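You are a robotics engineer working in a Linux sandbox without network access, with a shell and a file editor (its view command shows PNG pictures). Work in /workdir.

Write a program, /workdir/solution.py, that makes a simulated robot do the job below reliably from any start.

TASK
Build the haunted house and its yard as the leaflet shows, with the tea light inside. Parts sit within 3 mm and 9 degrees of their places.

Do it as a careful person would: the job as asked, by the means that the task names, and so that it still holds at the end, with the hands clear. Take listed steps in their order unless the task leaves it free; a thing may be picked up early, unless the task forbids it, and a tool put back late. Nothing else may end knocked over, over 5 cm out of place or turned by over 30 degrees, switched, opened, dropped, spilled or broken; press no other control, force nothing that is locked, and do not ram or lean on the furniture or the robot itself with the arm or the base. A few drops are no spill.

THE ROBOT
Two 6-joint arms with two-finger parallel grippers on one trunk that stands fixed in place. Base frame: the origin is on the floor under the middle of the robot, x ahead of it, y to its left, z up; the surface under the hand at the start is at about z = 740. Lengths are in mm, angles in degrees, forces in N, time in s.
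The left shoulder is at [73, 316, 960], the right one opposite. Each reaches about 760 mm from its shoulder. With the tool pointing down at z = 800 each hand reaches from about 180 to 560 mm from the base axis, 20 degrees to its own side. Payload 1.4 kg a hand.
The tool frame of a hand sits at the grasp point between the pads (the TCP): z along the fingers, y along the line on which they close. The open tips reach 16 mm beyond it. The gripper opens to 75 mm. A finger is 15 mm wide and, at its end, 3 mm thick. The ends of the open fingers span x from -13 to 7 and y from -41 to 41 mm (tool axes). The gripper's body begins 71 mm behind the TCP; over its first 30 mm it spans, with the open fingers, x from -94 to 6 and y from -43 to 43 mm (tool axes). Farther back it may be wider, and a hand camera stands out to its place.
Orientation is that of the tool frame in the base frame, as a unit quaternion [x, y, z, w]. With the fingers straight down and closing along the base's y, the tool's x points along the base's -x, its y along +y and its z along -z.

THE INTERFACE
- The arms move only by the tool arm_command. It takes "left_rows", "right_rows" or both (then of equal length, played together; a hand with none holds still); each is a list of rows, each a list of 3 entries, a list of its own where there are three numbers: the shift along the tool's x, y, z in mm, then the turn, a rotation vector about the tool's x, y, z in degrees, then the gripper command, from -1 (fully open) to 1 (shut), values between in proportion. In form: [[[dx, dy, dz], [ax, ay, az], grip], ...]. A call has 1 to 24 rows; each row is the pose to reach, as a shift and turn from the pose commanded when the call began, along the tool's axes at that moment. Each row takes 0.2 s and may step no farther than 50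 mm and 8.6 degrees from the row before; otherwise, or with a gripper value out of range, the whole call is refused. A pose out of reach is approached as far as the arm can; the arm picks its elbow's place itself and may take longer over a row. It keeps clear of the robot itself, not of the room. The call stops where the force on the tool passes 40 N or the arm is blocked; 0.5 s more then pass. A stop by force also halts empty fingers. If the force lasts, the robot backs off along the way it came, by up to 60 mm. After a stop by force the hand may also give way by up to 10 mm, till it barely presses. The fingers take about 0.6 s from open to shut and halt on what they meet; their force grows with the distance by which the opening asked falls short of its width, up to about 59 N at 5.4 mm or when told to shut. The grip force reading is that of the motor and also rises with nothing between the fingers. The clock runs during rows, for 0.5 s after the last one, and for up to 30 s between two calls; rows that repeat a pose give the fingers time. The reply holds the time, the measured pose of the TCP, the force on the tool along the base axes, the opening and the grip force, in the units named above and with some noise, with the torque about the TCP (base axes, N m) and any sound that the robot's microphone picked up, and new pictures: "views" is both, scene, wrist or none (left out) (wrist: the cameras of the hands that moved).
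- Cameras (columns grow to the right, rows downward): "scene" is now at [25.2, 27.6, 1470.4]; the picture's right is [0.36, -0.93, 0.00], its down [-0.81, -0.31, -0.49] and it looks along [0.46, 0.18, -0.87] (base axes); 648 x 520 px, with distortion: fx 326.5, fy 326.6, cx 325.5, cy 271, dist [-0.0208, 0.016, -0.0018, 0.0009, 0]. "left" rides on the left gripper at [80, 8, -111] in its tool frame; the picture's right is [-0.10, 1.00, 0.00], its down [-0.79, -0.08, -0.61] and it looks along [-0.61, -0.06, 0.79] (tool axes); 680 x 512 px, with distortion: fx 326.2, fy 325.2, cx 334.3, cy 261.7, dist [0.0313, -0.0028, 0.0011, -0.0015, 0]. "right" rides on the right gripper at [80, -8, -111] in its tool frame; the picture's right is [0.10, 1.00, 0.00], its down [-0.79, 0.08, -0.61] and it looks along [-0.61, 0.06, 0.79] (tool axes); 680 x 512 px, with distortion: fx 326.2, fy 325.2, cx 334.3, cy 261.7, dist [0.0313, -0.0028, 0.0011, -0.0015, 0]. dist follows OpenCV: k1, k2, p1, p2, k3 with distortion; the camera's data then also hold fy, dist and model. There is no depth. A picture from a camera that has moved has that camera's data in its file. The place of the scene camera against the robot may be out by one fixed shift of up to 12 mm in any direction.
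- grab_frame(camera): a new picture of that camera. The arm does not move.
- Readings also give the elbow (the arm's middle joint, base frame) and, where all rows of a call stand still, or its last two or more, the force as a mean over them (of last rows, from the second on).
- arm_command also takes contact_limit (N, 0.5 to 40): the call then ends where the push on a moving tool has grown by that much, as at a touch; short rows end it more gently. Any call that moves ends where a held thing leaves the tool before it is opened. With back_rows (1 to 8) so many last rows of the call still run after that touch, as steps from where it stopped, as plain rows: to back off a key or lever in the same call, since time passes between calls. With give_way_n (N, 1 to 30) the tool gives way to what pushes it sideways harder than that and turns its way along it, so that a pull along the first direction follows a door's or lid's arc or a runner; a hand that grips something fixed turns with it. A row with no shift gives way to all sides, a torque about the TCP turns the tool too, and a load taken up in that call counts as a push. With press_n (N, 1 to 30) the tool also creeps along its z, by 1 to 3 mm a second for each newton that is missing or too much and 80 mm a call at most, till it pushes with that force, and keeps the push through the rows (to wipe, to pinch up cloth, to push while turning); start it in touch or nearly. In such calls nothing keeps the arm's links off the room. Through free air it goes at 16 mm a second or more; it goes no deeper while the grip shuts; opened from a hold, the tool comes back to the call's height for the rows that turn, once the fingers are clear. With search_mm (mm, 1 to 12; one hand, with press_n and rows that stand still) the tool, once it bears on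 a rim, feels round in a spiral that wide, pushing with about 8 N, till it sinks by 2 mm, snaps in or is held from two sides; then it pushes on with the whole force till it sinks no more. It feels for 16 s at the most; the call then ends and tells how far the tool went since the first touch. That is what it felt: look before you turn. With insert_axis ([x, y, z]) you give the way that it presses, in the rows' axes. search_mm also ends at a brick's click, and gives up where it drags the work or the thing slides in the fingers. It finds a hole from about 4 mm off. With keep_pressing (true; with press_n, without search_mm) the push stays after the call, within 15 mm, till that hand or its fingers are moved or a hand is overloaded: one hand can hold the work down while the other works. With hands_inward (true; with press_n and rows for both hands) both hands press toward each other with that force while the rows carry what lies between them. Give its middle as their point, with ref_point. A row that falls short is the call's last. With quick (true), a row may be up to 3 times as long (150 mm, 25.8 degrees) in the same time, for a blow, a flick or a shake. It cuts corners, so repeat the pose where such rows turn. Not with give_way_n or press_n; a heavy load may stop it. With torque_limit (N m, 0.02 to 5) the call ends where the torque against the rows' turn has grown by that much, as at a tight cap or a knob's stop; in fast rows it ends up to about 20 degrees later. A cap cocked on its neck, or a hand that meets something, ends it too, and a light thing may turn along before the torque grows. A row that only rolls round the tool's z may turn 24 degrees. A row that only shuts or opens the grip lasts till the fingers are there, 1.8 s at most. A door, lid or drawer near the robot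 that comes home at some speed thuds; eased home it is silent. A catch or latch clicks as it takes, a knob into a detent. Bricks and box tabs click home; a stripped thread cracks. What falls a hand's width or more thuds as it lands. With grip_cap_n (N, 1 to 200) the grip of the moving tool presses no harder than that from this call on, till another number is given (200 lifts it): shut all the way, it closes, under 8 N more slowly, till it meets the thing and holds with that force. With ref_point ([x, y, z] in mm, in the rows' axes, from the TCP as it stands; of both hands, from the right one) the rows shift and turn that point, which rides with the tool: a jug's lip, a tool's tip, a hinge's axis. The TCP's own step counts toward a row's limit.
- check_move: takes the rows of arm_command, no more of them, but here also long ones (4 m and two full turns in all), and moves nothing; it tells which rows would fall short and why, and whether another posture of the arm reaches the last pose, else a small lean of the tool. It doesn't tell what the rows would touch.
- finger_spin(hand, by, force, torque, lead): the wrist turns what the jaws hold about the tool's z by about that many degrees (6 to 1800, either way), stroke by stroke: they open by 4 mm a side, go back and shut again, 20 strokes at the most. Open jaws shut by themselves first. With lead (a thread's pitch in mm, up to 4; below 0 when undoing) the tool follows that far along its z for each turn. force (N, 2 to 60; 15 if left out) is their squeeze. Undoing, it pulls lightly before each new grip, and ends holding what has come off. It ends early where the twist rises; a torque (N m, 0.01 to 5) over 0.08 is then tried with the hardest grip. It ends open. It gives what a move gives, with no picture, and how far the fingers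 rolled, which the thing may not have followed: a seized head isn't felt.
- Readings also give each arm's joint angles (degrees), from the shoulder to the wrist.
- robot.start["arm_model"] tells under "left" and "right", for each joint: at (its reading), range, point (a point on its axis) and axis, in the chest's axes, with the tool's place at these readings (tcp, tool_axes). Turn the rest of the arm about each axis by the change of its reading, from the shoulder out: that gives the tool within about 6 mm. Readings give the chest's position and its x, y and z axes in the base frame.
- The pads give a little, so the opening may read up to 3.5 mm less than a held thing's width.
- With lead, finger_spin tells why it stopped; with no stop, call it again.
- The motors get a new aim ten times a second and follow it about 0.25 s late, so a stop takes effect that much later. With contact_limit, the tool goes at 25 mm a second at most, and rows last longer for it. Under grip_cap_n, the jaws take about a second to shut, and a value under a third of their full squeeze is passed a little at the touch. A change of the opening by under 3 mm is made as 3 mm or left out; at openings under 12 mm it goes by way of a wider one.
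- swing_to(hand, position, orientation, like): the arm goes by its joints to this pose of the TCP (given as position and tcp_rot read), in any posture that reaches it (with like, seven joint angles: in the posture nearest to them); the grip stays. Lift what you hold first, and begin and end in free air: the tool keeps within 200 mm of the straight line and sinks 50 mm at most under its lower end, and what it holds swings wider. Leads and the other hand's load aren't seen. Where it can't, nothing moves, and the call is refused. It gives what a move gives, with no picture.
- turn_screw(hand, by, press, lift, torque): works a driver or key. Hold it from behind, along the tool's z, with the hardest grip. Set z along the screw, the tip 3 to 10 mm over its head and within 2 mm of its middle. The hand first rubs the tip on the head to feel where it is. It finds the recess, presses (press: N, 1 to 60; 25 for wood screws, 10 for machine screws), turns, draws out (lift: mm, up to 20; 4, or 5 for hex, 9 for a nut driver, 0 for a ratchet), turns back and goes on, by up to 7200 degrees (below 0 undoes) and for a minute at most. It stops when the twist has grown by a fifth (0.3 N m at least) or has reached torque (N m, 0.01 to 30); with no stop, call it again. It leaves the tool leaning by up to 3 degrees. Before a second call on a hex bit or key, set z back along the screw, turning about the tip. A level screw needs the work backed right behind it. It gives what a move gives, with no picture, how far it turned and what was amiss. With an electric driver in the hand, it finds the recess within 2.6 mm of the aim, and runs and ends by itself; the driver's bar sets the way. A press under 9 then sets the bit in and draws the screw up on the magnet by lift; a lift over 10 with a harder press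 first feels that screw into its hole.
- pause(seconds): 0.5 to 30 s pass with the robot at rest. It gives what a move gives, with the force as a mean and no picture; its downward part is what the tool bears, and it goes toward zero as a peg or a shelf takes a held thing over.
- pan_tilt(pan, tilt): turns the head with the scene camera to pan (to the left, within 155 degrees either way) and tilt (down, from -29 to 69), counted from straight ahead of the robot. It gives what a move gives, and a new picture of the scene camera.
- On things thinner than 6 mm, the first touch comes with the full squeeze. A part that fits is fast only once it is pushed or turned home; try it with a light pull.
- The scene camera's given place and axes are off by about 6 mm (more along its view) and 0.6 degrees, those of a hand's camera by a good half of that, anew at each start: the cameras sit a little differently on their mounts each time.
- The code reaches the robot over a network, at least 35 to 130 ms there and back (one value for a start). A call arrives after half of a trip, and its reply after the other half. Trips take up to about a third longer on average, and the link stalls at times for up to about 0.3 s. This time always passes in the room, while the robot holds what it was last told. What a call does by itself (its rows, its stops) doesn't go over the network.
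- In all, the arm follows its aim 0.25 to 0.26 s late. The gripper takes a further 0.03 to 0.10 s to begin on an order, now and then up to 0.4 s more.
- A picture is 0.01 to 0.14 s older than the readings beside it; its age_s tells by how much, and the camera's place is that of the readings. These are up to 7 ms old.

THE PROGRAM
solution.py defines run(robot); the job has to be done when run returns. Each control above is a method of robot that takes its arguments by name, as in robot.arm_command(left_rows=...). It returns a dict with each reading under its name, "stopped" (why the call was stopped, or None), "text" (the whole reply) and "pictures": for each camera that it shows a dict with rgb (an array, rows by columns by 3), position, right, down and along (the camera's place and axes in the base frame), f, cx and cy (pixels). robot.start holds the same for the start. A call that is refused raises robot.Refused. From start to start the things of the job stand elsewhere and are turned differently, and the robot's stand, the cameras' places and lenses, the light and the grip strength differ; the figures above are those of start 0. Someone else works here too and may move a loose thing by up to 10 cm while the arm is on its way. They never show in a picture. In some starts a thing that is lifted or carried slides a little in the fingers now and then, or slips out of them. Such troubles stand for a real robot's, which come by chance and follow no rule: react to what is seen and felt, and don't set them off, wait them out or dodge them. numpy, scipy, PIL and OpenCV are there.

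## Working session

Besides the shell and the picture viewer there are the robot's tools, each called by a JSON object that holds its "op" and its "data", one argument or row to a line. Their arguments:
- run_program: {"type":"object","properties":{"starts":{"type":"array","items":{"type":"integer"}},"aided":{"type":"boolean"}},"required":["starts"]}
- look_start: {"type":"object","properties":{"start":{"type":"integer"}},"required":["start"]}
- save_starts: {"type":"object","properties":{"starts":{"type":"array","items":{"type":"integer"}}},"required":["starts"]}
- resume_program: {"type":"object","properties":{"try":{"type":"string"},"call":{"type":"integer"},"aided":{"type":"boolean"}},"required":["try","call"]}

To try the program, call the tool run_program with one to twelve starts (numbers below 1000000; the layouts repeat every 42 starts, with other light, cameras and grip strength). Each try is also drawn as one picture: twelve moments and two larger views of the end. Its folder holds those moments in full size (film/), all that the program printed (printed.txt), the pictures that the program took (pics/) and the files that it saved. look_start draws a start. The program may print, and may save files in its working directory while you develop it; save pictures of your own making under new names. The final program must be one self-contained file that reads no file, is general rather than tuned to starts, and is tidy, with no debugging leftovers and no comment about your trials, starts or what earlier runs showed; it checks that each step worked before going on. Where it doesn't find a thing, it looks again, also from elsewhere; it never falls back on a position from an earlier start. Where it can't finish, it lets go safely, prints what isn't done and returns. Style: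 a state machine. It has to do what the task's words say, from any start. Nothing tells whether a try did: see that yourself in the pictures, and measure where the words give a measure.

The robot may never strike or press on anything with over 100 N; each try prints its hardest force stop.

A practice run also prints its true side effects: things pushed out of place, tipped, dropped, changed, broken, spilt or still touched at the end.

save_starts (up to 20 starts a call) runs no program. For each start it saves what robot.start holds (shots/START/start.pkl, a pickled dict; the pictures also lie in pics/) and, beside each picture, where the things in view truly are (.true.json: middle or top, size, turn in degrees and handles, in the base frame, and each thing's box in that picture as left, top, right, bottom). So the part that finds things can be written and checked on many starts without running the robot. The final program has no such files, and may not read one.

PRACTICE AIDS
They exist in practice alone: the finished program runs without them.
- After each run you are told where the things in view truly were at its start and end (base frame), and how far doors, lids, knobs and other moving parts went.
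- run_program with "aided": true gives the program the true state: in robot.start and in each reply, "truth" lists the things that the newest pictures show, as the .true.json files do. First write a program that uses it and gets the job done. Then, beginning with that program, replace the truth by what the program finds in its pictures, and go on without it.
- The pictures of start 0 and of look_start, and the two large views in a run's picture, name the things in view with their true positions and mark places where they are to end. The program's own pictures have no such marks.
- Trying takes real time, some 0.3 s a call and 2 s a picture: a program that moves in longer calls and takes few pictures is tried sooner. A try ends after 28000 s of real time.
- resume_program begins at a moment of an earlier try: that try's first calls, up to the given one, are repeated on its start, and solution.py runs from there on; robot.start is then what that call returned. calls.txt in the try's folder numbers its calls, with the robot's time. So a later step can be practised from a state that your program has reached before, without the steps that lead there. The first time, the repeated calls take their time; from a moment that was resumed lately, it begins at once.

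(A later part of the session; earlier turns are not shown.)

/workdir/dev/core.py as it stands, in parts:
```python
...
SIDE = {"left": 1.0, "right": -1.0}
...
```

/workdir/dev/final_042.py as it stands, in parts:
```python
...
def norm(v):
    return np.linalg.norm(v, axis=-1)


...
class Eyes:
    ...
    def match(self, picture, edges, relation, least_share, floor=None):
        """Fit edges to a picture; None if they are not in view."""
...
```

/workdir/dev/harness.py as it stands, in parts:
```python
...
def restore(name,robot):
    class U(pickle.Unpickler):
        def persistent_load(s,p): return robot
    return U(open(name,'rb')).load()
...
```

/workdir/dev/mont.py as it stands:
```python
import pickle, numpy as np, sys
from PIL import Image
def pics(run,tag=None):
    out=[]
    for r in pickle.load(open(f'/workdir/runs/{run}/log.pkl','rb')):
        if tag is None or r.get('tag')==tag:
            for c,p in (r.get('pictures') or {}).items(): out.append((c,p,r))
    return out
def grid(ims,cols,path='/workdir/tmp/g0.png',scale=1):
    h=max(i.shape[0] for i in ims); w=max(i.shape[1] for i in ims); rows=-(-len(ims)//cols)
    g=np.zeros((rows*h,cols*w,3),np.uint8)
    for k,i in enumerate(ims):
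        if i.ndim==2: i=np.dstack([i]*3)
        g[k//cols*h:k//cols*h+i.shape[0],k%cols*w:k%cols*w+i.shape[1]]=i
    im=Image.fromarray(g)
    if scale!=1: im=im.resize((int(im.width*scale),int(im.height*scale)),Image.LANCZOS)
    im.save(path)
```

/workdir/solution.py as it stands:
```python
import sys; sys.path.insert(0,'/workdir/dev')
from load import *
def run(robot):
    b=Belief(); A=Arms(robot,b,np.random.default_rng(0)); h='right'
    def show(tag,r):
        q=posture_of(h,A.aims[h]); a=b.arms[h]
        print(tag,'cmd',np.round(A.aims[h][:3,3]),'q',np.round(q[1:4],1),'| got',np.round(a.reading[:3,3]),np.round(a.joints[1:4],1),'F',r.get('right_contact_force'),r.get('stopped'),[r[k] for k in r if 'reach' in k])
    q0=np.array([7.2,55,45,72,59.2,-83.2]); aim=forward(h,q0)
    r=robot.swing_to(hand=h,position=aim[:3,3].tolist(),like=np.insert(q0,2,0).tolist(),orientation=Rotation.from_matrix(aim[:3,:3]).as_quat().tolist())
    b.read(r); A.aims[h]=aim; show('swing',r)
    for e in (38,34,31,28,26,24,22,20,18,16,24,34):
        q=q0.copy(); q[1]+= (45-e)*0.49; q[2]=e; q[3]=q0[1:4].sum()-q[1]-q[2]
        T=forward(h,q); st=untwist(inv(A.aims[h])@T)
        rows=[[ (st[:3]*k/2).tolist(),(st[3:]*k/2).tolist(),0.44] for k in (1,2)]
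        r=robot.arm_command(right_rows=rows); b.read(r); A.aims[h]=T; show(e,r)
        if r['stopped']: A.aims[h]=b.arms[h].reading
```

```bash
cd /workdir; cp dev/final_042.py solution.py; cd dev; cat > t_stretch.py <<'E'
import pickle,glob,numpy as np,re
rows=[]
for d in sorted(glob.glob('/workdir/runs/0[34]*_start*')):
    try: L={n:(k,kw,r) for n,k,kw,r in pickle.load(open(d+'/calls.pkl','rb'))}
    except Exception as e: continue
    for l in open(d+'/log.txt'):
        m=re.match(r'\s*[\d.]+ #(\d+)\s+([lr]) (\S+) rows (\d+) lag \[(.*?)\]',l)
        if m and int(m[1]) in L:
            h={'l':'left','r':'right'}[m[2]]; r=L[int(m[1])][2]
            if h+'_joint angles' not in r: continue
            rows.append((d.split('/')[-1],int(m[1]),h,m[3],np.array(m[5].split(),float),np.array(r[h+'_joint angles']),np.array(r[h+'_contact_force'])))
free=[r for r in rows if re.match('travel|slide<(settle|take_hold|withdraw|hover)',r[3])]
Q=np.array([r[5] for r in free]); G=np.array([np.linalg.norm(r[4]) for r in free])
for a,b in zip([15,24,27,30,32,34,37,40,45,55],[24,27,30,32,34,37,40,45,55,180]):
    m=(Q[:,3]>=a)&(Q[:,3]<b)
    if m.any(): print(f'elbow {a}..{b} n {m.sum()} lag mean {G[m].mean():.1f} p95 {np.percentile(G[m],95):.1f} max {G[m].max():.1f}')
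for r in sorted(rows,key=lambda r:r[5][3])[:22]: print(*r[:4],r[4],np.round(r[5]),np.round(r[6]))
print()
for i in np.argsort(-G)[:14]: r=free[i]; print(*r[:4],r[4],np.round(r[5]),np.round(r[6]))
E
python3 t_stretch.py; cat src/60_planning.py | sed -n 1,150p
```

```text
elbow 15..24 n 4 lag mean 30.5 p95 41.9 max 42.0
elbow 24..27 n 2 lag mean 6.6 p95 9.9 max 10.2
elbow 27..30 n 29 lag mean 4.3 p95 17.0 max 23.6
elbow 30..32 n 20 lag mean 4.0 p95 8.0 max 9.3
elbow 32..34 n 26 lag mean 3.3 p95 5.5 max 7.8
elbow 34..37 n 86 lag mean 3.7 p95 6.8 max 8.7
elbow 37..40 n 120 lag mean 3.7 p95 6.8 max 8.3
elbow 40..45 n 363 lag mean 4.4 p95 7.5 max 64.3
elbow 45..55 n 1293 lag mean 3.6 p95 6.5 max 39.8
elbow 55..180 n 14872 lag mean 3.2 p95 5.8 max 36.5
036_start480 178 left travel<go [-39.9   4.2 -10. ] [  4.  66.   0.  19.  78.  72. -82.] [-7.  1. -2.]
037_start522 167 left travel<go [-38.    0.7 -17.8] [  4.  64.   0.  21.  78.  72. -82.] [-9.  0. -3.]
041_start556 156 left travel<go [-1.6  2.  -1.2] [ -5.  67.   0.  22.  86. 110. -88.] [-3. -1. -0.]
035_start438 323 left travel<go [-32.8   1.2 -14.3] [  4.  64.   0.  22.  78.  71. -82.] [-12.  -0.  -3.]
037_start512 364 right slide<withdraw [ 0.7 -0.4 -2.9] [ 24.  64.   0.  25.  83.  72. -65.] [-7. -3. -1.]
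030_start336 168 left slide<rise [ 5.6  0.2 10.8] [-12.  76.   0.  25.  74. 139.  70.] [10.  2. -0.]
030_start336 166 left slide<rise [ 4.3  1.4 12.6] [-12.  75.   0.  26.  73. 139.  70.] [-5. -1. -0.]
037_start522 173 left travel<go [-0.1 -0.5 10.2] [ 10.  68.   0.  27.  79.  82. -76.] [ 0. -0. -1.]
031_start430 339 left slide<withdraw [-3.3  1.9 -2.1] [ 37.  65.   0.  27.  86.  91. -48.] [-9.  7. -1.]
030_start347 540 right slide<withdraw [-0.7  0.7 -0.3] [36. 70.  0. 27. 84. 87. 19.] [-11.  -7.  -0.]
036_start473 538 right slide<withdraw [-0.  -0.2 -1. ] [36. 70.  0. 27. 84. 87. 18.] [-8. -5. -0.]
037_start535 386 left slide<withdraw [-0.3  0.2 -1.4] [30. 71.  0. 27. 85. 90. 42.] [ 2. -1. -0.]
041_start564 177 left slide<settle [ 0.7 -2.6 -1.8] [ 11.  67.   0.  27.  79.  82. -76.] [ 4. -0.  0.]
035_start437 368 right slide<withdraw [-1.4 -1.7 -1.5] [ 31.  63.   0.  27.  78.  73. -61.] [-7. -4. -2.]
041_start556 537 right travel<go [-1.4  0.2 -3.2] [  5.  71.   0.  28.  78.  70. -87.] [-12.  -0.  -0.]
030_start336 157 left travel<go [-1.7  1.8 -1.9] [ -9.  66.   0.  28.  80. 139.  73.] [ 4. -0.  1.]
041_start564 178 left slide<settle [ 0.8 -1.2 -0.2] [ 11.  67.   0.  28.  78.  82. -76.] [-8.  1. -2.]
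036_start480 233 left slide<take_hold [-22.5  -5.2  -5. ] [ -4.  62.   0.  28.  81.  92. -91.] [-11.  -0.  -4.]
036_start480 225 left travel<go [-22.8  -2.8   0.6] [ -4.  63.   0.  28.  81.  91. -90.] [-5.  0. -5.]
037_start515 544 right slide<withdraw [1.2 1.9 1.3] [36. 70.  0. 28. 84. 88. 19.] [-11.  -8.  -1.]
037_start515 182 left travel<go [-0.6  0.  -0.7] [ -2.  67.   0.  29.  81. 101. -92.] [ 3. -1.  1.]
041_start556 476 left travel<go [-1.9  2.3  0.7] [ 35.  69.   0.  29.  46.  52. -38.] [11. -8.  0.]

036_start480 230 left slide<settle [-21.6  -1.6 -60.5] [ -4.  58.   0.  42.  71.  94. -91.] [-8. -2. 12.]
036_start480 232 left slide<settle [-20.9  -1.7 -60.7] [ -4.  57.   0.  44.  70.  94. -91.] [ 2. -2. 14.]
036_start480 231 left slide<settle [-20.8  -1.7 -60.5] [ -4.  58.   0.  42.  70.  94. -90.] [-2. -2. 15.]
036_start480 229 left slide<settle [-20.4  -1.3 -60.6] [ -4.  57.   0.  43.  70.  93. -91.] [-6. -2. 13.]
036_start480 227 left slide<take_hold [-17.9  -3.3 -52.3] [ -4.  58.   0.  41.  71.  92. -91.] [ 0. -0. 14.]
037_start522 167 left travel<go [-38.    0.7 -17.8] [  4.  64.   0.  21.  78.  72. -82.] [-9.  0. -3.]
036_start480 178 left travel<go [-39.9   4.2 -10. ] [  4.  66.   0.  19.  78.  72. -82.] [-7.  1. -2.]
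036_start480 240 left slide<settle [ -0.3  -0.5 -39.8] [ -4.  52.   0.  52.  69.  93. -90.] [ 2. -2. 11.]
036_start480 239 left slide<settle [ -0.5  -0.8 -39.6] [ -4.  53.   0.  51.  70.  93. -90.] [-0. -1. 12.]
036_start480 242 left slide<settle [  0.   -0.8 -39.4] [ -4.  53.   0.  51.  70.  93. -90.] [-9. -3.  9.]
036_start480 237 left slide<take_hold [  0.9  -0.3 -39.3] [ -4.  53.   0.  50.  70.  92. -90.] [ 3. -0. 14.]
036_start480 241 left slide<settle [  0.4  -0.3 -39.1] [ -4.  52.   0.  52.  69.  93. -90.] [-10.  -1.   9.]
041_start551 88 right slide<settle [-13.3  -1.2 -34. ] [ 25.  69.   0.  64.  44.  35. 104.] [ 6. -0.  8.]
041_start551 81 right slide<settle [-13.7  -1.8 -33.7] [ 25.  68.   0.  64.  44.  36. 104.] [6. 0. 8.]
# --------------------------------------------------------------------------
# Planning: which hand takes a piece, how, and whether it is set down on the way
# --------------------------------------------------------------------------

BACK_OFF, HOVER = 32.0, 13.0  # from a grasp along the fingers; over a joint
TAKING_GAP, LEAVING_GAP = 17.0, 9.5  # how much wider than the piece the jaws open
STOP_COST, SLIDE_COST, FLIP_COST, MARGINAL, NO_WAY = 5.0, 4.0, 4.0, 25.0, 75.0
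RACK_SHIFTS = [(x, y) for x in (-39, -22, 22, 39) for y in (-15, 0, 15)] + [(-32, 28), (-32, -28)]  # it stays near its place
LATER = 0.93  # what a step's cost counts for, against the step before it
OUTLIERS = block((-94, 6), (-46, 46), (-66,)) + block((95,), (-22, 22), (-105,)) + block((-80, -8), (-36, 36), (-170,))
LAY_BYS = [Spot(board, flat(x, y, 0, yaw), "flat", 0) for board, places in (
    ("base", [(55, -62, 90), (0, -62, 90), (-55, -62, 90), (72, -50, 0), (72, 45, 0)]),
    ("right rack", [(x, y, yaw) for y, yaw in ((-62, 0), (-45, 90)) for x in (-75, -38, 0, 38, 75)])) for x, y, yaw in places]


class NoWay(Trouble):
    """A piece cannot be moved as the boards now lie."""


def strain(margin, least, ample):
    """Cost of a small margin: nothing if it is ample, infinite below the least."""
    return np.where(margin < least, np.inf, 4 * np.clip((ample - margin) / (ample - least), 0, 1)**2)


def jaw_gap(grasp, taking):
    return min(grasp.width + (TAKING_GAP if taking else LEAVING_GAP), FULL_OPENING)


class Station:
    """One hand with one piece at one pose: what each grasp costs there.

    Each grasp may be used in a few manners: when taking, with the plate leaning by its play in the slot;
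    when leaving, hooked in from either side.
    """

    def __init__(self, room, name, hand, spot, pose, taking):
        self.room, self.name, self.hand, self.spot, self.pose, self.taking = room, name, hand, spot, pose, taking
        self.grasps, self.board = GRASPS[kind_of(name)], room.poses.get(spot.board, np.eye(4))
        if taking:
            self.manners = (0.0, 2.5, -2.5) if spot.joint == "slot" else (0.0,)
        else:
            self.manners = (0,) if spot.joint in ("lap", "flat") else (1, -1)
        self.tightness = np.full((len(self.grasps), len(self.manners)), np.nan)

    @cached_property
    def tools(self):
        """Tool poses in the room, by grasp, manner and moment."""
        grips, mouth, tools = np.array([grasp.pose for grasp in self.grasps]), shift(z=self.spot.stroke), []
        for manner in self.manners:
            seat = self.board @ self.pose @ turn(0, manner * self.taking)
            moments = [seat @ grips, seat @ grips @ shift(z=-BACK_OFF), seat @ mouth @ shift(z=HOVER) @ grips]
            if manner and not self.taking:
                edge, draw, lean = hooking(self.spot.joint, manner)
                moments += [seat @ mouth @ leaning(edge, lean, offset) @ grips
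                            for offset in ((0, 0, -2), (0, -3 * draw, HOVER))]
            tools.append(np.stack(moments, 1))
        return np.stack(tools, 1)

    def reach_after(self, move):
        """Cost of the reach, by grasp and manner, if the board were moved so."""
        postures = self.room.belief.postures(self.hand, move @ self.tools)
        least = slack(postures).min(2)
        from_trunk = box_distance(apply(forward(self.hand, np.nan_to_num(postures)), OUTLIERS), ROBOT_BOXES[0]).min((2, 3))
        return (strain(least, 0.3 if self.taking else 1.3, 9.0) + MARGINAL * (least < 2) + strain(from_trunk, 9, 26)
                + np.abs(self.manners) * self.taking * 0.6)

    @cached_property
    def reach(self):
        return self.reach_after(np.eye(4))

    def costs(self, move=None):
        """Cost of each grasp in its best manner; too low for those not yet measured."""
        reach = self.reach if move is None else self.reach_after(move)
        return (reach + np.where(np.isnan(self.tightness), 0, self.tightness)).min(1)

    def measure(self, index):
        """Work out how much room a grasp leaves round the hand and the arm."""
        if np.isnan(self.tightness[index, 0]):
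            tools = self.tools[index]
            least = self.room.emptied().clearance(self.hand, tools.reshape(-1, 4, 4), jaw_gap(self.grasps[index], self.taking),
                                                  [self.name], alone=True).reshape(len(tools), -1).min(1)
            self.tightness[index] = strain(least, 0.4, 1.5) if self.spot.joint == "recess" else strain(least, 2.0, 9.0)

    def manner(self, index, failed=()):
        self.measure(index)
        return self.manners[(self.reach[index] + self.tightness[index] + 6 * np.isin(self.manners, failed)).argmin()]


@dataclass
class Hop:
    """A piece is taken at one station and left at another."""
    cost: float
    index: int  # of the grasp
    start: Station
    end: Station


def best_hop(pairs, bar=NO_WAY, tried=()):
    """The cheapest hop between pairs of stations, each pair with an extra cost; rather not a grasp already tried."""
    def totals(start, end, extra):
        habit = [grasp.cost + 2.0 * tried.count((start.hand, i)) for i, grasp in enumerate(start.grasps)]
        return start.costs() + end.costs() + extra + habit

    pairs = [pair for pair in pairs if pair[0].hand == pair[1].hand and np.isfinite(pair[0].costs()).any()]
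    table = np.array([totals(*pair) for pair in pairs] or [[np.inf]])
    while table.min() < bar:
        row, index = np.unravel_index(table.argmin(), table.shape)
        start, end, extra = pairs[row]
        end.measure(index)
        if np.isfinite(end.costs()[index]):
            start.measure(index)
        cost = totals(start, end, extra)[index]
        if cost <= table[row, index]:
            return Hop(cost, index, start, end)
        table[row, index] = cost
    return None


class Ways:
    """The ways to take a piece to its place: directly, or by setting it down once where it can be held anew."""

    def __init__(self, room, spots, name):
        self.room, self.spots, self.name, source = room, spots, name, spots[name]
        source = replace(source, place=inv(room.poses.get(source.board, np.eye(4))) @ room.poses[name])
        self.source = self.stations(source, source.place, True)
        self.goal = [station for pose in poses_at(LEAFLET[name], name) for station in self.stations(LEAFLET[name], pose, False)]

    def stations(self, spot, pose, taking):
        return [Station(self.room, self.name, hand, spot, pose, taking) for hand in SIDE]

    def to_goal(self, starts):
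        """A plate keeps the face that it showed in its rack to the front, if that comes cheap."""
        return [(start, end, FLIP_COST * (self.name not in LOOSE and end.pose[:3, 0] @ end.spot.place[:3, 0] < 0))
                for start in starts for end in self.goal]

    def stops(self):
        """Free spots where the piece can be set down for a while, those that both hands reach well first."""
        room, name = self.room, self.name
        taken = [spot for other, spot in self.spots.items() if other != name]
        spots = LAY_BYS if name in LOOSE else [
            spot for owner, spot in [*LEAFLET.items(), *STOCK.items()]
            if spot.joint == "slot" and spot is not LEAFLET[name] and spot not in taken and half_foot(owner) >= half_foot(name)
            and (spot.board == "base" or owner == name or name not in TOP_HEAVY)]
        for spot in sorted(spots, key=lambda spot: norm((room.poses[spot.board] @ spot.place)[:2, 3] - (330, 0))):
            for pose in poses_at(spot, name):
                skin = apply(room.poses[spot.board] @ pose, SKINS[kind_of(name)]) + (0, 0, 4)
                if room.distances(skin, [name, spot.board]).min() > 3:
                    yield spot, pose

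    def by_stop(self, tried=(), bar=NO_WAY, onward=True):
```

```bash
cd /workdir/dev; ls ../shots | tr '\n' ' '; python3 - <<'E'
from load import *
import pickle,glob
for s in (0,18,22):
    try: d=pickle.load(open(f'/workdir/shots/{s}/start.pkl','rb'))
    except Exception as e: print(e); continue
    for h in SIDE:
        m=d['arm_model'][h]; J=m['joints'] if 'joints' in m else m
        print(s,h,[j['range'] for j in J] if isinstance(J,list) else m.keys())
E
sed -n 1,45p src/30_belief.py; cat > t_zero.py <<'E'
from harness import *
import glob
class R: pass
seen={}
for d in sorted(glob.glob('/workdir/runs/0[34]*_start*')):
    c=sorted(glob.glob(d+'/ck_*.pkl'))
    if len(c)<20: continue
    k=int(d.split('start')[1])%42
    try: J,_,_=restore(c[-1],None)
    except Exception as e: continue
    b=J.belief; seen.setdefault(k,[]).append([b.x[b.blocks[h,'zero']][[2,3]] for h in SIDE])
for k in sorted(seen): print(k,np.round(np.array(seen[k])[-1].ravel(),1))
E
python3 t_zero.py
```

```text
0 1 10 11 12 13 14 15 16 17 18 19 2 20 21 22 23 24 25 26 27 28 29 3 30 31 32 33 34 35 36 37 38 39 4 40 41 42 43 5 6 7 8 9 0 left dict_keys(['at', 'range', 'point', 'axis', 'slides', 'tcp', 'tool_axes'])
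0 right dict_keys(['at', 'range', 'point', 'axis', 'slides', 'tcp', 'tool_axes'])
18 left dict_keys(['at', 'range', 'point', 'axis', 'slides', 'tcp', 'tool_axes'])
18 right dict_keys(['at', 'range', 'point', 'axis', 'slides', 'tcp', 'tool_axes'])
22 left dict_keys(['at', 'range', 'point', 'axis', 'slides', 'tcp', 'tool_axes'])
22 right dict_keys(['at', 'range', 'point', 'axis', 'slides', 'tcp', 'tool_axes'])
# --------------------------------------------------------------------------
# What is known: one Kalman filter over the arms' errors and the things' poses
# --------------------------------------------------------------------------

ARM_ERRORS = {  # block: spread before anything is seen
    "stand": [2.5, 2.5, 1.5, 0.2, 0.2, 0.3],
    "zero": [0.7, 1.0, 1.0, 2.0, 2.0, 3.0],
    "gain": [0.15, 0.3, 0.2, 0.25, 0.25, 0.15],
    "sag": [0.1, 0.15, 0.4, 0.5],
    "wobble": [0.04, 0.04, 0.05, 0.15, 0.1, 0.12],
    "mount": [2.3, 2.0, 4.5, 0.3, 0.3, 0.3],
}
MIDDLE_POSTURE = np.array([0, 40, 70, 60, 90, 0.0])
BACKLASH, WRIST_STOP = 0.125, 87.0


@dataclass
class Thing:
    kind: str
    parent: str  # a thing, a hand or None for the room
    nominal: np.ndarray


@dataclass
class ArmState:
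    reading: np.ndarray = None
    joints: np.ndarray = None
    opening: float = FULL_OPENING
    play: float = 0.0  # how far the first joint's link trails its motor


class Belief:
    def __init__(self):
        self.blocks, self.x, self.P = {}, np.zeros(0), np.zeros((0, 0))
        self.things, self.keep_out = {}, []
        self.arms = {hand: ArmState() for hand in SIDE}
        for hand in SIDE:
            for block, spread in ARM_ERRORS.items():
                self.restart((hand, block), spread)
        self.restart(("scene", "mount"), [7, 7, 10, 0.6, 0.6, 0.6])

    def restart(self, key, spread):
        if key not in self.blocks:
            self.blocks[key] = np.arange(len(spread)) + len(self.x)
            self.x, self.P = np.pad(self.x, (0, len(spread))), np.pad(self.P, (0, len(spread)))
0 [ 0.8 -6.3  0.8  0.9]
1 [ 0.8 -2.6  1.7  0.6]
2 [-0.   0.1  1.8  3.6]
3 [-0.1 -1.8  0.8 -0.4]
4 [0.2 0.3 0.8 2.8]
5 [ 0.5 -3.5  0.8 -3.1]
6 [0.2 0.  0.2 0.5]
7 [0.1 1.1 0.9 1. ]
8 [-0.   2.5 -0.1 -0.6]
9 [ 0.7 -1.1  2.1  4.9]
10 [-0.2  1.1  0.3 -0.5]
11 [ 0.8  0.2  1.2 -1.8]
12 [ 0.1 -1.5  0.7 -3.9]
13 [ 0.8 -2.   0.2 -0.5]
14 [ 0.1 -1.1  0.5 -0.8]
15 [ 0.2 -4.2  1.2  4. ]
16 [ 0.8 -0.4  0.8  3.8]
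17 [ 0.2 -0.6  0.8  1.4]
18 [-0.4  2.7  1.1 -2. ]
19 [ 0.4 -3.8  0.1  1.7]
20 [0.4 2.7 0.8 1.3]
21 [0.9 0.8 0.9 2.2]
22 [0.3 0.9 0.4 3.6]
23 [ 0.4  3.5  0.3 -1.4]
24 [ 0.3 -0.5  0.2 -0.9]
25 [ 0.8 -2.2  0.9 -0.2]
26 [ 0.4  1.2  1.4 -3.6]
27 [ 0.3  0.3  0.5 -0.3]
28 [ 0.5  1.8  0.2 -0.8]
29 [ 0.3 -3.2  1.   2.4]
30 [0.2 0.6 1.5 0.3]
31 [-0.  -2.6  0.2  3.2]
32 [ 0.5 -1.4  0.6 -3.7]
33 [ 0.2  1.   0.  -1.3]
34 [-0.1 -2.5  0.8 -0.4]
35 [ 0.7 -0.9  0.7 -1.3]
36 [ 0.6 -1.4  0.7 -1.3]
37 [ 0.7  1.   1.2 -4.4]
38 [ 0.5 -0.5  0.8 -4.7]
39 [-0.2  1.7  0.7  1.1]
40 [1.  1.3 0.9 3.3]
41 [ 1.  -0.2  0.7  3. ]
```

```bash
cd /workdir/dev; awk '{n=substr($2,2)+0} n>=72 && n<=100' ../runs/041_start551/log.txt | grep -v "(\|  at " | cut -c1-190 | head -70
```

```text
 156.5 #72     r slide<hover rows 11 lag [-7.1 0.1 -30.2] w 36.0 F [-7.1 -3.5 11.2] state [-3.0 0.5 41.1 -10.4 0.1 -0.5] edge [-2.9 0.2 29.7]
 157.8 #73     r slide<settle rows 3 lag [-9.2 -1.9 -30.8] w 36.0 F [-6.4 -3.5 10.0] state [-5.8 1.8 41.1 -10.5 0.4 -0.7] edge [-5.6 1.5 29.7]
 159.1 #74     r slide<settle rows 3 lag [-9.3 -1.8 -32.3] w 36.0 F [6.2 -1.0 8.0] state [-5.9 1.9 42.8 -10.5 1.1 -0.9] edge [-5.7 1.6 31.3]
 160.3 #75     r slide<settle rows 3 lag [-8.9 -1.5 -32.4] w 36.0 F [-0.8 -2.0 8.0] state [-5.5 1.9 43.0 -10.5 1.6 -0.6] edge [-5.3 1.6 31.6]
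 164.0 #76     r slide<land rows 15 lag [-8.6 -1.3 -36.7] w 36.0 F [-2.1 -3.2 11.5] state [-7.0 2.5 42.8 -10.9 0.9 -1.1] edge [-6.7 2.1 31.2]
 164.0 #78       l base: ok sh 0.93 am 385 su 0 d [-0.2 -0.1 -0.1 -0.0 -0.0 -0.0]
 164.0 #78       r base: ok sh 0.93 am 492 su 5 d [2.5 -0.7 -2.2 -0.0 0.1 0.4]
 164.0 #78       l tea light: NO sh 0.25 am 18 su 1 d [0.2 -0.7 -0.8 -0.5 -0.3 0.3]
 164.0 #78       r tea light: NO sh 0.32 am 21 su 22 d [1.9 3.3 2.7 1.4 -1.0 0.1]
 164.0 #78   GLANCE land tea light aim [0.0 -2.0] read [-6.5 2.1 31.3] seen [-7.3 4.3 33.4] state [-7.8 4.7 45.0 -10.9 0.8 -1.5]
 166.2 #79     r slide<hover rows 4 lag [-14.2 -2.2 -33.3] w 36.0 F [7.3 -0.8 5.3] state [-6.0 1.7 44.0 -10.4 1.9 -0.9] edge [-5.8 1.4 32.5]
 167.7 #80     r slide<settle rows 4 lag [-13.7 -2.0 -33.3] w 36.0 F [1.1 -1.3 9.5] state [-5.6 1.5 44.0 -10.3 2.4 -0.8] edge [-5.4 1.2 32.6]
 169.1 #81     r slide<settle rows 4 lag [-13.7 -1.8 -33.7] w 36.0 F [5.5 0.0 8.4] state [-5.4 1.6 44.4 -10.3 2.5 -0.7] edge [-5.2 1.3 33.0]
 170.5 #82     r slide<settle rows 4 lag [-13.2 -1.8 -33.3] w 36.0 F [3.6 -1.2 9.2] state [-5.0 1.2 44.0 -10.3 2.4 -0.7] edge [-4.9 0.9 32.6]
 174.3 #83     r slide<land rows 16 lag [-12.7 -1.6 -38.6] w 36.0 F [-4.1 -3.3 11.7] state [-4.5 1.0 43.0 -10.9 1.3 -1.0] edge [-4.2 0.6 31.4]
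 174.3 #85       l base: ok sh 0.92 am 381 su 0 d [0.1 -0.3 -0.0 -0.0 -0.0 -0.0]
 174.3 #85       r base: ok sh 0.90 am 488 su 5 d [2.9 -0.2 -2.6 -0.0 0.1 0.5]
 174.3 #85       l tea light: NO sh 0.24 am 17 su 1 d [0.2 -0.4 -0.6 -0.1 -0.2 0.2]
 174.3 #85       r tea light: NO sh 0.33 am 22 su 22 d [1.9 3.3 2.7 1.6 -1.2 0.0]
 174.3 #85   GLANCE land tea light aim [3.5 -5.5] read [-4.1 0.9 31.4] seen [-5.4 3.0 34.0] state [-5.8 3.4 45.6 -10.9 1.2 -1.4]
 176.5 #86     r slide<hover rows 4 lag [-14.1 -1.3 -33.3] w 36.0 F [1.3 -3.6 10.5] state [-4.2 1.3 43.9 -11.0 1.6 -1.0] edge [-3.9 0.9 32.3]
 177.9 #87     r slide<settle rows 4 lag [-13.9 -1.1 -33.5] w 36.0 F [0.9 -1.6 10.6] state [-3.9 1.2 44.1 -11.0 1.8 -0.8] edge [-3.7 0.9 32.5]
 179.4 #88     r slide<settle rows 4 lag [-13.3 -1.2 -34.0] w 36.0 F [6.2 -0.5 8.3] state [-3.5 1.7 44.7 -11.0 1.9 -1.0] edge [-3.3 1.3 33.0]
 180.8 #89     r slide<settle rows 4 lag [-13.4 -0.6 -33.4] w 36.0 F [-8.3 -3.9 10.3] state [-3.2 1.2 44.0 -11.0 1.7 -0.9] edge [-3.0 0.9 32.4]
 184.6 #90     r slide<land rows 16 lag [-12.5 -0.0 -39.0] w 36.0 F [0.8 -4.4 11.7] state [-2.0 0.9 43.5 -11.4 0.8 -1.3] edge [-1.6 0.5 31.7]
 184.6 #92       l base: ok sh 0.93 am 387 su 1 d [-0.3 0.2 -0.0 -0.0 -0.0 0.2]
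 184.6 #92       r base: ok sh 0.93 am 519 su 4 d [2.7 0.2 -2.4 -0.0 0.1 0.3]
 184.6 #92       l tea light: NO sh 0.30 am 20 su 2 d [0.3 -0.8 -1.0 -0.3 -0.3 0.4]
 184.6 #92       r tea light: NO sh 0.34 am 22 su 22 d [1.9 3.3 2.7 1.5 -1.0 0.0]
 184.6 #92   GLANCE land tea light aim [4.5 -6.5] read [-1.3 0.0 31.8] seen [-2.9 1.9 34.1] state [-3.4 2.3 45.9 -11.5 0.8 -1.8]
 186.7 #93     r slide<hover rows 3 lag [-11.6 0.0 -33.1] w 36.0 F [0.5 -2.5 9.6] state [-1.5 0.3 43.7 -11.4 1.0 -1.2] edge [-1.1 -0.1 32.0]
 187.9 #94     r slide<settle rows 3 lag [-11.6 -0.2 -33.2] w 36.0 F [-1.6 -4.1 10.0] state [-1.6 0.1 43.8 -11.4 1.1 -1.3] edge [-1.2 -0.2 32.1]
 189.3 #95     r slide<settle rows 4 lag [-11.5 -0.2 -33.3] w 36.0 F [4.3 -0.9 8.7] state [-1.6 0.1 43.9 -11.4 1.0 -1.2] edge [-1.2 -0.3 32.1]
 190.8 #96     r slide<settle rows 4 lag [-11.1 -0.2 -33.2] w 36.0 F [3.9 -2.4 8.5] state [-1.2 0.7 43.8 -11.4 0.9 -1.5] edge [-0.8 0.3 32.1]
 194.6 #97     r slide<land rows 16 lag [-11.4 0.1 -39.0] w 36.0 F [-0.6 -3.3 11.4] state [-1.2 0.1 43.4 -11.5 0.6 -1.2] edge [-0.8 -0.3 31.6]
 194.6 #99       l base: ok sh 0.93 am 389 su 0 d [-0.1 -0.1 -0.0 -0.0 -0.0 0.0]
 194.6 #99       r base: ok sh 0.93 am 519 su 3 d [1.8 0.9 -2.2 0.0 0.0 0.2]
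 194.6 #99       l tea light: NO sh 0.23 am 16 su 1 d [-0.1 -0.6 -1.0 -0.3 -0.1 0.1]
 194.6 #99       r tea light: NO sh 0.32 am 22 su 22 d [1.9 3.3 2.7 1.5 -1.2 0.0]
 194.6 #99   GLANCE land tea light aim [4.5 -6.5] read [-0.5 -0.3 31.7] seen [-2.2 0.4 33.8] state [-2.7 0.8 45.6 -11.6 0.6 -1.4]
 194.6 #99   INSERT tea light right recess manner 1 FAIL 42s
 196.4 #100     r slide<rise rows 2 lag [1.4 0.7 4.4] w 36.0 F [6.4 0.3 -1.9] state [0.7 -0.5 45.8 -11.8 0.7 -1.5] edge [1.2 -0.9 33.9]
 196.4 #100     drawn tea light True
```

```bash
cd /workdir/dev; awk '{n=substr($2,2)+0} (n>=50 && n<=72) || (n>=100 && n<=125)' ../runs/041_start551/log.txt | grep -v "(" | cut -c1-190 | head -100; python3 show.py 041_start551 70 71 77 78 | tail -3
```

```text
 115.0 #50     l drag<arrange rows 8 lag [-18.2 -1.8 0.2] w 47.9 F [6.1 -1.4 0.6] 
 116.1 #51     l relax<let_go rows 2 lag [0.1 -0.5 0.4] w 47.9 F [-0.7 -0.2 1.1] 
 117.3 #52     l jaws<let_go rows 2 lag [-0.2 0.6 0.2] w 57.8 F [2.8 -1.9 0.1] 
 119.9 #53     l slide<withdraw rows 9 lag [0.9 -0.8 3.1] w 57.8 F [-0.3 0.9 -0.2] 
 119.9 #54       l fingers: ok sh 0.75 am 72 su 0 d [0.0 0.0 -0.0 -0.0 -0.0 0.0]
 119.9 #54       l base: ok sh 0.88 am 379 su 0 d [0.2 -1.2 0.2 0.0 -0.0 -0.3]
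 119.9 #54   at base [408.9 108.5 752.0] yaw -176.9 tilt 0.0
 119.9 #54   at left rack [461.0 397.1 752.0] yaw -94.0 tilt 0.0
 119.9 #54   at right rack [491.4 -162.1 752.1] yaw -99.0 tilt 0.1
 119.9 #54   at left roof board [420.1 -163.2 752.9] yaw -99.0 tilt 0.1
 119.9 #54   at right roof board [434.7 -72.8 753.0] yaw -98.8 tilt 0.2
 119.9 #54   at tea light [407.8 -248.7 751.4] yaw 0.0 tilt 1.3
 119.9 #54 EXAMINE tea light cpu 47
 119.9 #55     strayed [] of ['left roof board', 'right roof board', 'tea light']
 119.9 #55   at base [408.9 108.5 752.0] yaw -176.9 tilt 0.0
 119.9 #55   at left rack [461.0 397.1 752.0] yaw -94.0 tilt 0.0
 119.9 #55   at right rack [491.4 -162.1 752.1] yaw -99.0 tilt 0.1
 119.9 #55   at left roof board [420.1 -163.2 752.9] yaw -99.0 tilt 0.1
 119.9 #55   at right roof board [434.7 -72.8 753.0] yaw -98.8 tilt 0.2
 119.9 #55   at tea light [407.8 -248.7 751.4] yaw 0.0 tilt 1.3
 119.9 #55 ARRANGE tea light cpu 47
 119.9 #55   at base [408.9 108.5 752.0] yaw -176.9 tilt 0.0
 119.9 #55   at left rack [461.0 397.1 752.0] yaw -94.0 tilt 0.0
 119.9 #55   at right rack [491.4 -162.1 752.1] yaw -99.0 tilt 0.1
 119.9 #55   at left roof board [420.1 -163.2 752.9] yaw -99.0 tilt 0.1
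 119.9 #55   at right roof board [434.7 -72.8 753.0] yaw -98.8 tilt 0.2
 119.9 #55   at tea light [407.8 -248.7 751.4] yaw 0.0 tilt 1.3
 119.9 #55 PLAN tea light cpu 52
 119.9 #55   hop tea light right grasp 26 cost 3.6 to place
 119.9 #55 PICK tea light cpu 53
 128.7 #56     r travel<go rows 7 lag [0.6 0.4 -0.4] w 55.1 F [-4.9 -2.6 0.2] 
 128.7 #57       r fingers: ok sh 0.64 am 58 su 0 d [0.0 -0.0 -0.0 -0.0 -0.0 -0.0]
 128.7 #57       r base: ok sh 1.00 am 61 su 1 d [1.2 0.2 -0.7 0.1 -0.2 0.1]
 128.7 #57       r right rack: ok sh 0.94 am 410 su 4 d [0.1 -0.9 -0.1 -0.1 -0.1 0.0]
 128.7 #57       r tea light: ok sh 1.00 am 52 su 2 d [-0.3 -0.6 0.4 -0.2 0.2 -0.0]
 130.9 #58     r slide<take_hold rows 6 lag [-1.5 -3.6 -2.8] w 55.1 F [-0.7 1.1 1.2] 
 130.9 #59       r fingers: ok sh 0.66 am 60 su 0 d [0.0 -0.0 0.1 -0.0 -0.0 0.0]
 130.9 #59       r base: ok sh 1.00 am 43 su 1 d [-0.7 -0.1 -0.0 -0.0 0.1 0.0]
 130.9 #59       r right rack: ok sh 0.94 am 333 su 13 d [1.4 -0.2 -0.1 -0.1 -0.1 -0.1]
 130.9 #59       r tea light: ok sh 1.00 am 55 su 13 d [0.0 -0.8 0.2 -0.1 0.0 -0.0]
 132.3 #60     r slide<settle rows 2 lag [0.7 -1.4 2.0] w 55.1 F [1.3 1.9 -0.4] 
 133.3 #61     r slide<settle rows 2 lag [2.1 -1.3 2.2] w 55.1 F [3.3 1.9 -0.6] 
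 134.3 #62     r slide<settle rows 2 lag [2.7 -0.9 2.3] w 55.1 F [-0.3 -0.5 -1.6] 
 135.3 #63     r slide<settle rows 2 lag [1.9 -0.7 2.9] w 55.1 F [-1.1 -0.1 -1.4] 
 137.2 #64     r jaws<take_hold rows 2 lag [1.7 -0.5 2.8] w 36.0 F [0.5 0.3 0.1] 
 138.6 #65     r slide<rise rows 4 lag [3.4 -0.0 4.3] w 36.0 F [0.3 -0.2 -2.1] 
 138.6 #65     drawn tea light True
 138.6 #65 CARRY tea light cpu 54
 141.5 #66     l travel<park rows 11 lag [-2.4 -1.1 -0.3] w 57.8 F [1.1 0.3 1.2] 
 148.1 #68     r travel<go rows 25 lag [-0.3 1.6 -0.2] w 36.0 F [1.9 1.0 0.6] 
 148.1 #68 FIT tea light cpu 54
 153.0 #69     l travel<post_watcher rows 18 lag [-0.7 -0.4 -2.3] w 57.8 F [0.1 0.3 0.6] 
 153.0 #70       l base: ok sh 0.93 am 397 su 0 d [-0.3 0.5 0.2 0.1 0.0 -0.2]
 153.0 #70       l tea light: ok sh 0.89 am 48 su 20 d [-0.2 -1.4 11.9 24.6 -14.2 0.0]
 153.0 #71       r base: ok sh 0.81 am 329 su 9 d [0.7 -1.5 1.2 -0.4 -0.5 0.2]
 153.0 #71       r tea light: NO sh 0.10 am 7 su 1 d [-0.2 -0.4 -1.0 -0.1 0.1 0.0]
 156.5 #72     r slide<hover rows 11 lag [-7.1 0.1 -30.2] w 36.0 F [-7.1 -3.5 11.2] state [-3.0 0.5 41.1 -10.4 0.1 -0.5] edge [-2.9 0.2 29.7]
 196.4 #100     r slide<rise rows 2 lag [1.4 0.7 4.4] w 36.0 F [6.4 0.3 -1.9] state [0.7 -0.5 45.8 -11.8 0.7 -1.5] edge [1.2 -0.9 33.9]
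 196.4 #100     drawn tea light True
 197.6 #101     r slide<back_out rows 3 lag [-6.7 0.9 -22.7] w 36.0 F [-2.2 -3.3 6.6] state [1.8 -1.8 43.3 -10.8 0.9 -0.7] edge [2.0 -2.1 31.8]
 197.6 #102       l base: ok sh 0.94 am 392 su 0 d [0.0 0.0 -0.0 -0.0 -0.0 0.0]
 197.6 #102       l tea light: NO sh 0.32 am 22 su 1 d [-0.8 -0.5 -0.3 -0.5 0.3 -0.0]
 197.6 #103       r base: ok sh 0.92 am 515 su 13 d [1.4 1.1 -1.7 0.1 0.1 0.2]
 197.6 #103       r tea light: NO sh 0.36 am 23 su 13 d [1.9 3.2 0.8 -0.5 0.3 0.0]
 207.2 #105     l travel<post_watcher rows 35 lag [-0.8 -1.8 -2.4] w 57.8 F [0.5 1.0 0.4] 
 207.2 #106       l base: ok sh 0.94 am 420 su 12 d [-0.5 -1.2 -1.4 -0.1 0.3 -0.2]
 207.2 #106       l tea light: ok sh 0.71 am 40 su 22 d [-1.2 -2.2 -10.9 -26.2 15.2 0.1]
 207.2 #107       r base: ok sh 0.94 am 529 su 3 d [0.0 0.0 0.1 -0.1 -0.0 -0.0]
 207.2 #107       r tea light: ok sh 0.68 am 39 su 2 d [-0.3 -0.2 -0.6 -0.2 0.2 -0.0]
 211.1 #108     r slide<hover rows 13 lag [0.6 0.9 -0.7] w 36.0 F [-3.1 -2.5 0.3] state [4.7 -6.2 18.8 -9.2 0.2 -0.1] edge [4.7 -6.4 7.7]
 212.1 #109     r slide<settle rows 2 lag [-0.2 0.8 -2.0] w 36.0 F [-11.5 -6.7 0.8] state [4.7 -6.1 13.6 -9.2 0.0 0.1] edge [4.6 -6.3 2.6]
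 213.5 #110     r slide<land rows 4 lag [0.1 0.4 -5.7] w 36.0 F [-1.9 -2.1 1.6] state [6.4 -7.0 9.2 -9.3 -0.3 -0.0] edge [6.4 -7.3 -1.9]
 213.5 #112       l base: ok sh 0.96 am 354 su 2 d [0.3 0.2 0.1 0.0 -0.0 0.1]
 213.5 #112       r base: ok sh 0.86 am 380 su 1 d [-0.4 -0.8 0.2 -0.1 -0.1 -0.3]
 213.5 #112       l tea light: ok sh 0.79 am 34 su 1 d [1.4 2.0 1.6 5.6 -3.6 0.0]
 213.5 #112       r tea light: ok sh 0.60 am 33 su 8 d [-1.3 -0.8 -0.0 -1.0 1.9 -0.3]
 213.5 #112   GLANCE land tea light aim [4.5 -6.4] read [6.2 -7.2 -2.0] seen [6.8 -5.3 0.7] state [6.8 -5.2 10.2 -4.5 -2.0 0.2]
 215.3 #113     r slide<hover rows 2 lag [2.8 0.1 0.0] w 36.0 F [-7.9 -4.7 1.6] state [3.3 -5.3 11.5 -9.2 -0.6 -0.1] edge [3.4 -5.6 0.5]
 216.4 #114     r slide<settle rows 2 lag [1.7 0.0 -1.1] w 36.0 F [-5.8 -3.7 0.0] state [2.5 -6.1 12.8 -9.1 -0.6 0.3] edge [2.4 -6.3 1.8]
 217.4 #115     r slide<settle rows 2 lag [4.1 -0.2 4.0] w 36.0 F [-9.1 -5.4 0.2] state [0.1 -5.7 14.5 -9.1 -0.2 0.1] edge [0.1 -5.9 3.5]
 218.4 #116     r slide<settle rows 2 lag [2.0 0.1 3.6] w 36.0 F [0.5 0.2 -1.1] state [0.5 -5.2 13.5 -9.0 -0.1 0.1] edge [0.5 -5.4 2.5]
 219.9 #117     r slide<land rows 4 lag [0.8 -0.4 -4.0] w 36.0 F [-3.6 -1.3 1.0] state [1.8 -5.1 7.8 -9.1 -0.3 0.0] edge [1.8 -5.4 -3.2]
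 219.9 #119       l base: ok sh 0.97 am 345 su 1 d [-0.1 -0.1 0.0 0.0 0.0 -0.0]
 219.9 #119       r base: ok sh 0.88 am 363 su 1 d [-0.7 -0.8 0.0 -0.1 -0.1 -0.3]
 219.9 #119       l tea light: ok sh 0.79 am 30 su 3 d [-0.5 0.4 -0.8 0.3 0.8 -0.1]
 219.9 #119       r tea light: ok sh 0.82 am 46 su 6 d [0.5 -0.1 0.5 1.0 -1.5 0.1]
 219.9 #119   GLANCE land tea light aim [-0.1 -4.2] read [2.0 -5.4 -3.2] seen [2.7 -4.9 -3.1] state [2.8 -4.7 7.4 -7.7 -1.0 0.4]
 221.5 #120     r slide<hover rows 2 lag [0.7 1.1 -0.4] w 36.0 F [-6.0 -3.1 -0.1] state [1.3 -1.5 12.2 -9.2 -0.5 0.0] edge [1.3 -1.7 1.1]
 222.5 #121     r slide<settle rows 2 lag [1.7 1.8 3.5] w 36.0 F [8.1 2.9 -1.7] state [-2.2 -0.2 15.7 -8.9 0.6 -0.2] edge [-2.1 -0.4 4.7]
 223.6 #122     r slide<settle rows 2 lag [-0.7 1.7 -2.0] w 36.0 F [-0.9 -1.1 0.3] state [0.6 -1.0 13.6 -9.1 -0.1 0.1] edge [0.6 -1.3 2.7]
 224.6 #123     r slide<settle rows 2 lag [0.2 2.0 -1.0] w 36.0 F [-5.8 -2.5 -0.5] state [1.1 -1.9 12.7 -9.1 -0.3 0.1] edge [1.1 -2.1 1.7]
 226.0 #124     r slide<land rows 4 lag [-0.2 1.8 -3.1] w 36.0 F [0.2 0.2 0.6] state [-1.1 -1.4 8.8 -9.0 -0.0 -0.2] edge [-1.0 -1.7 -2.2]
```

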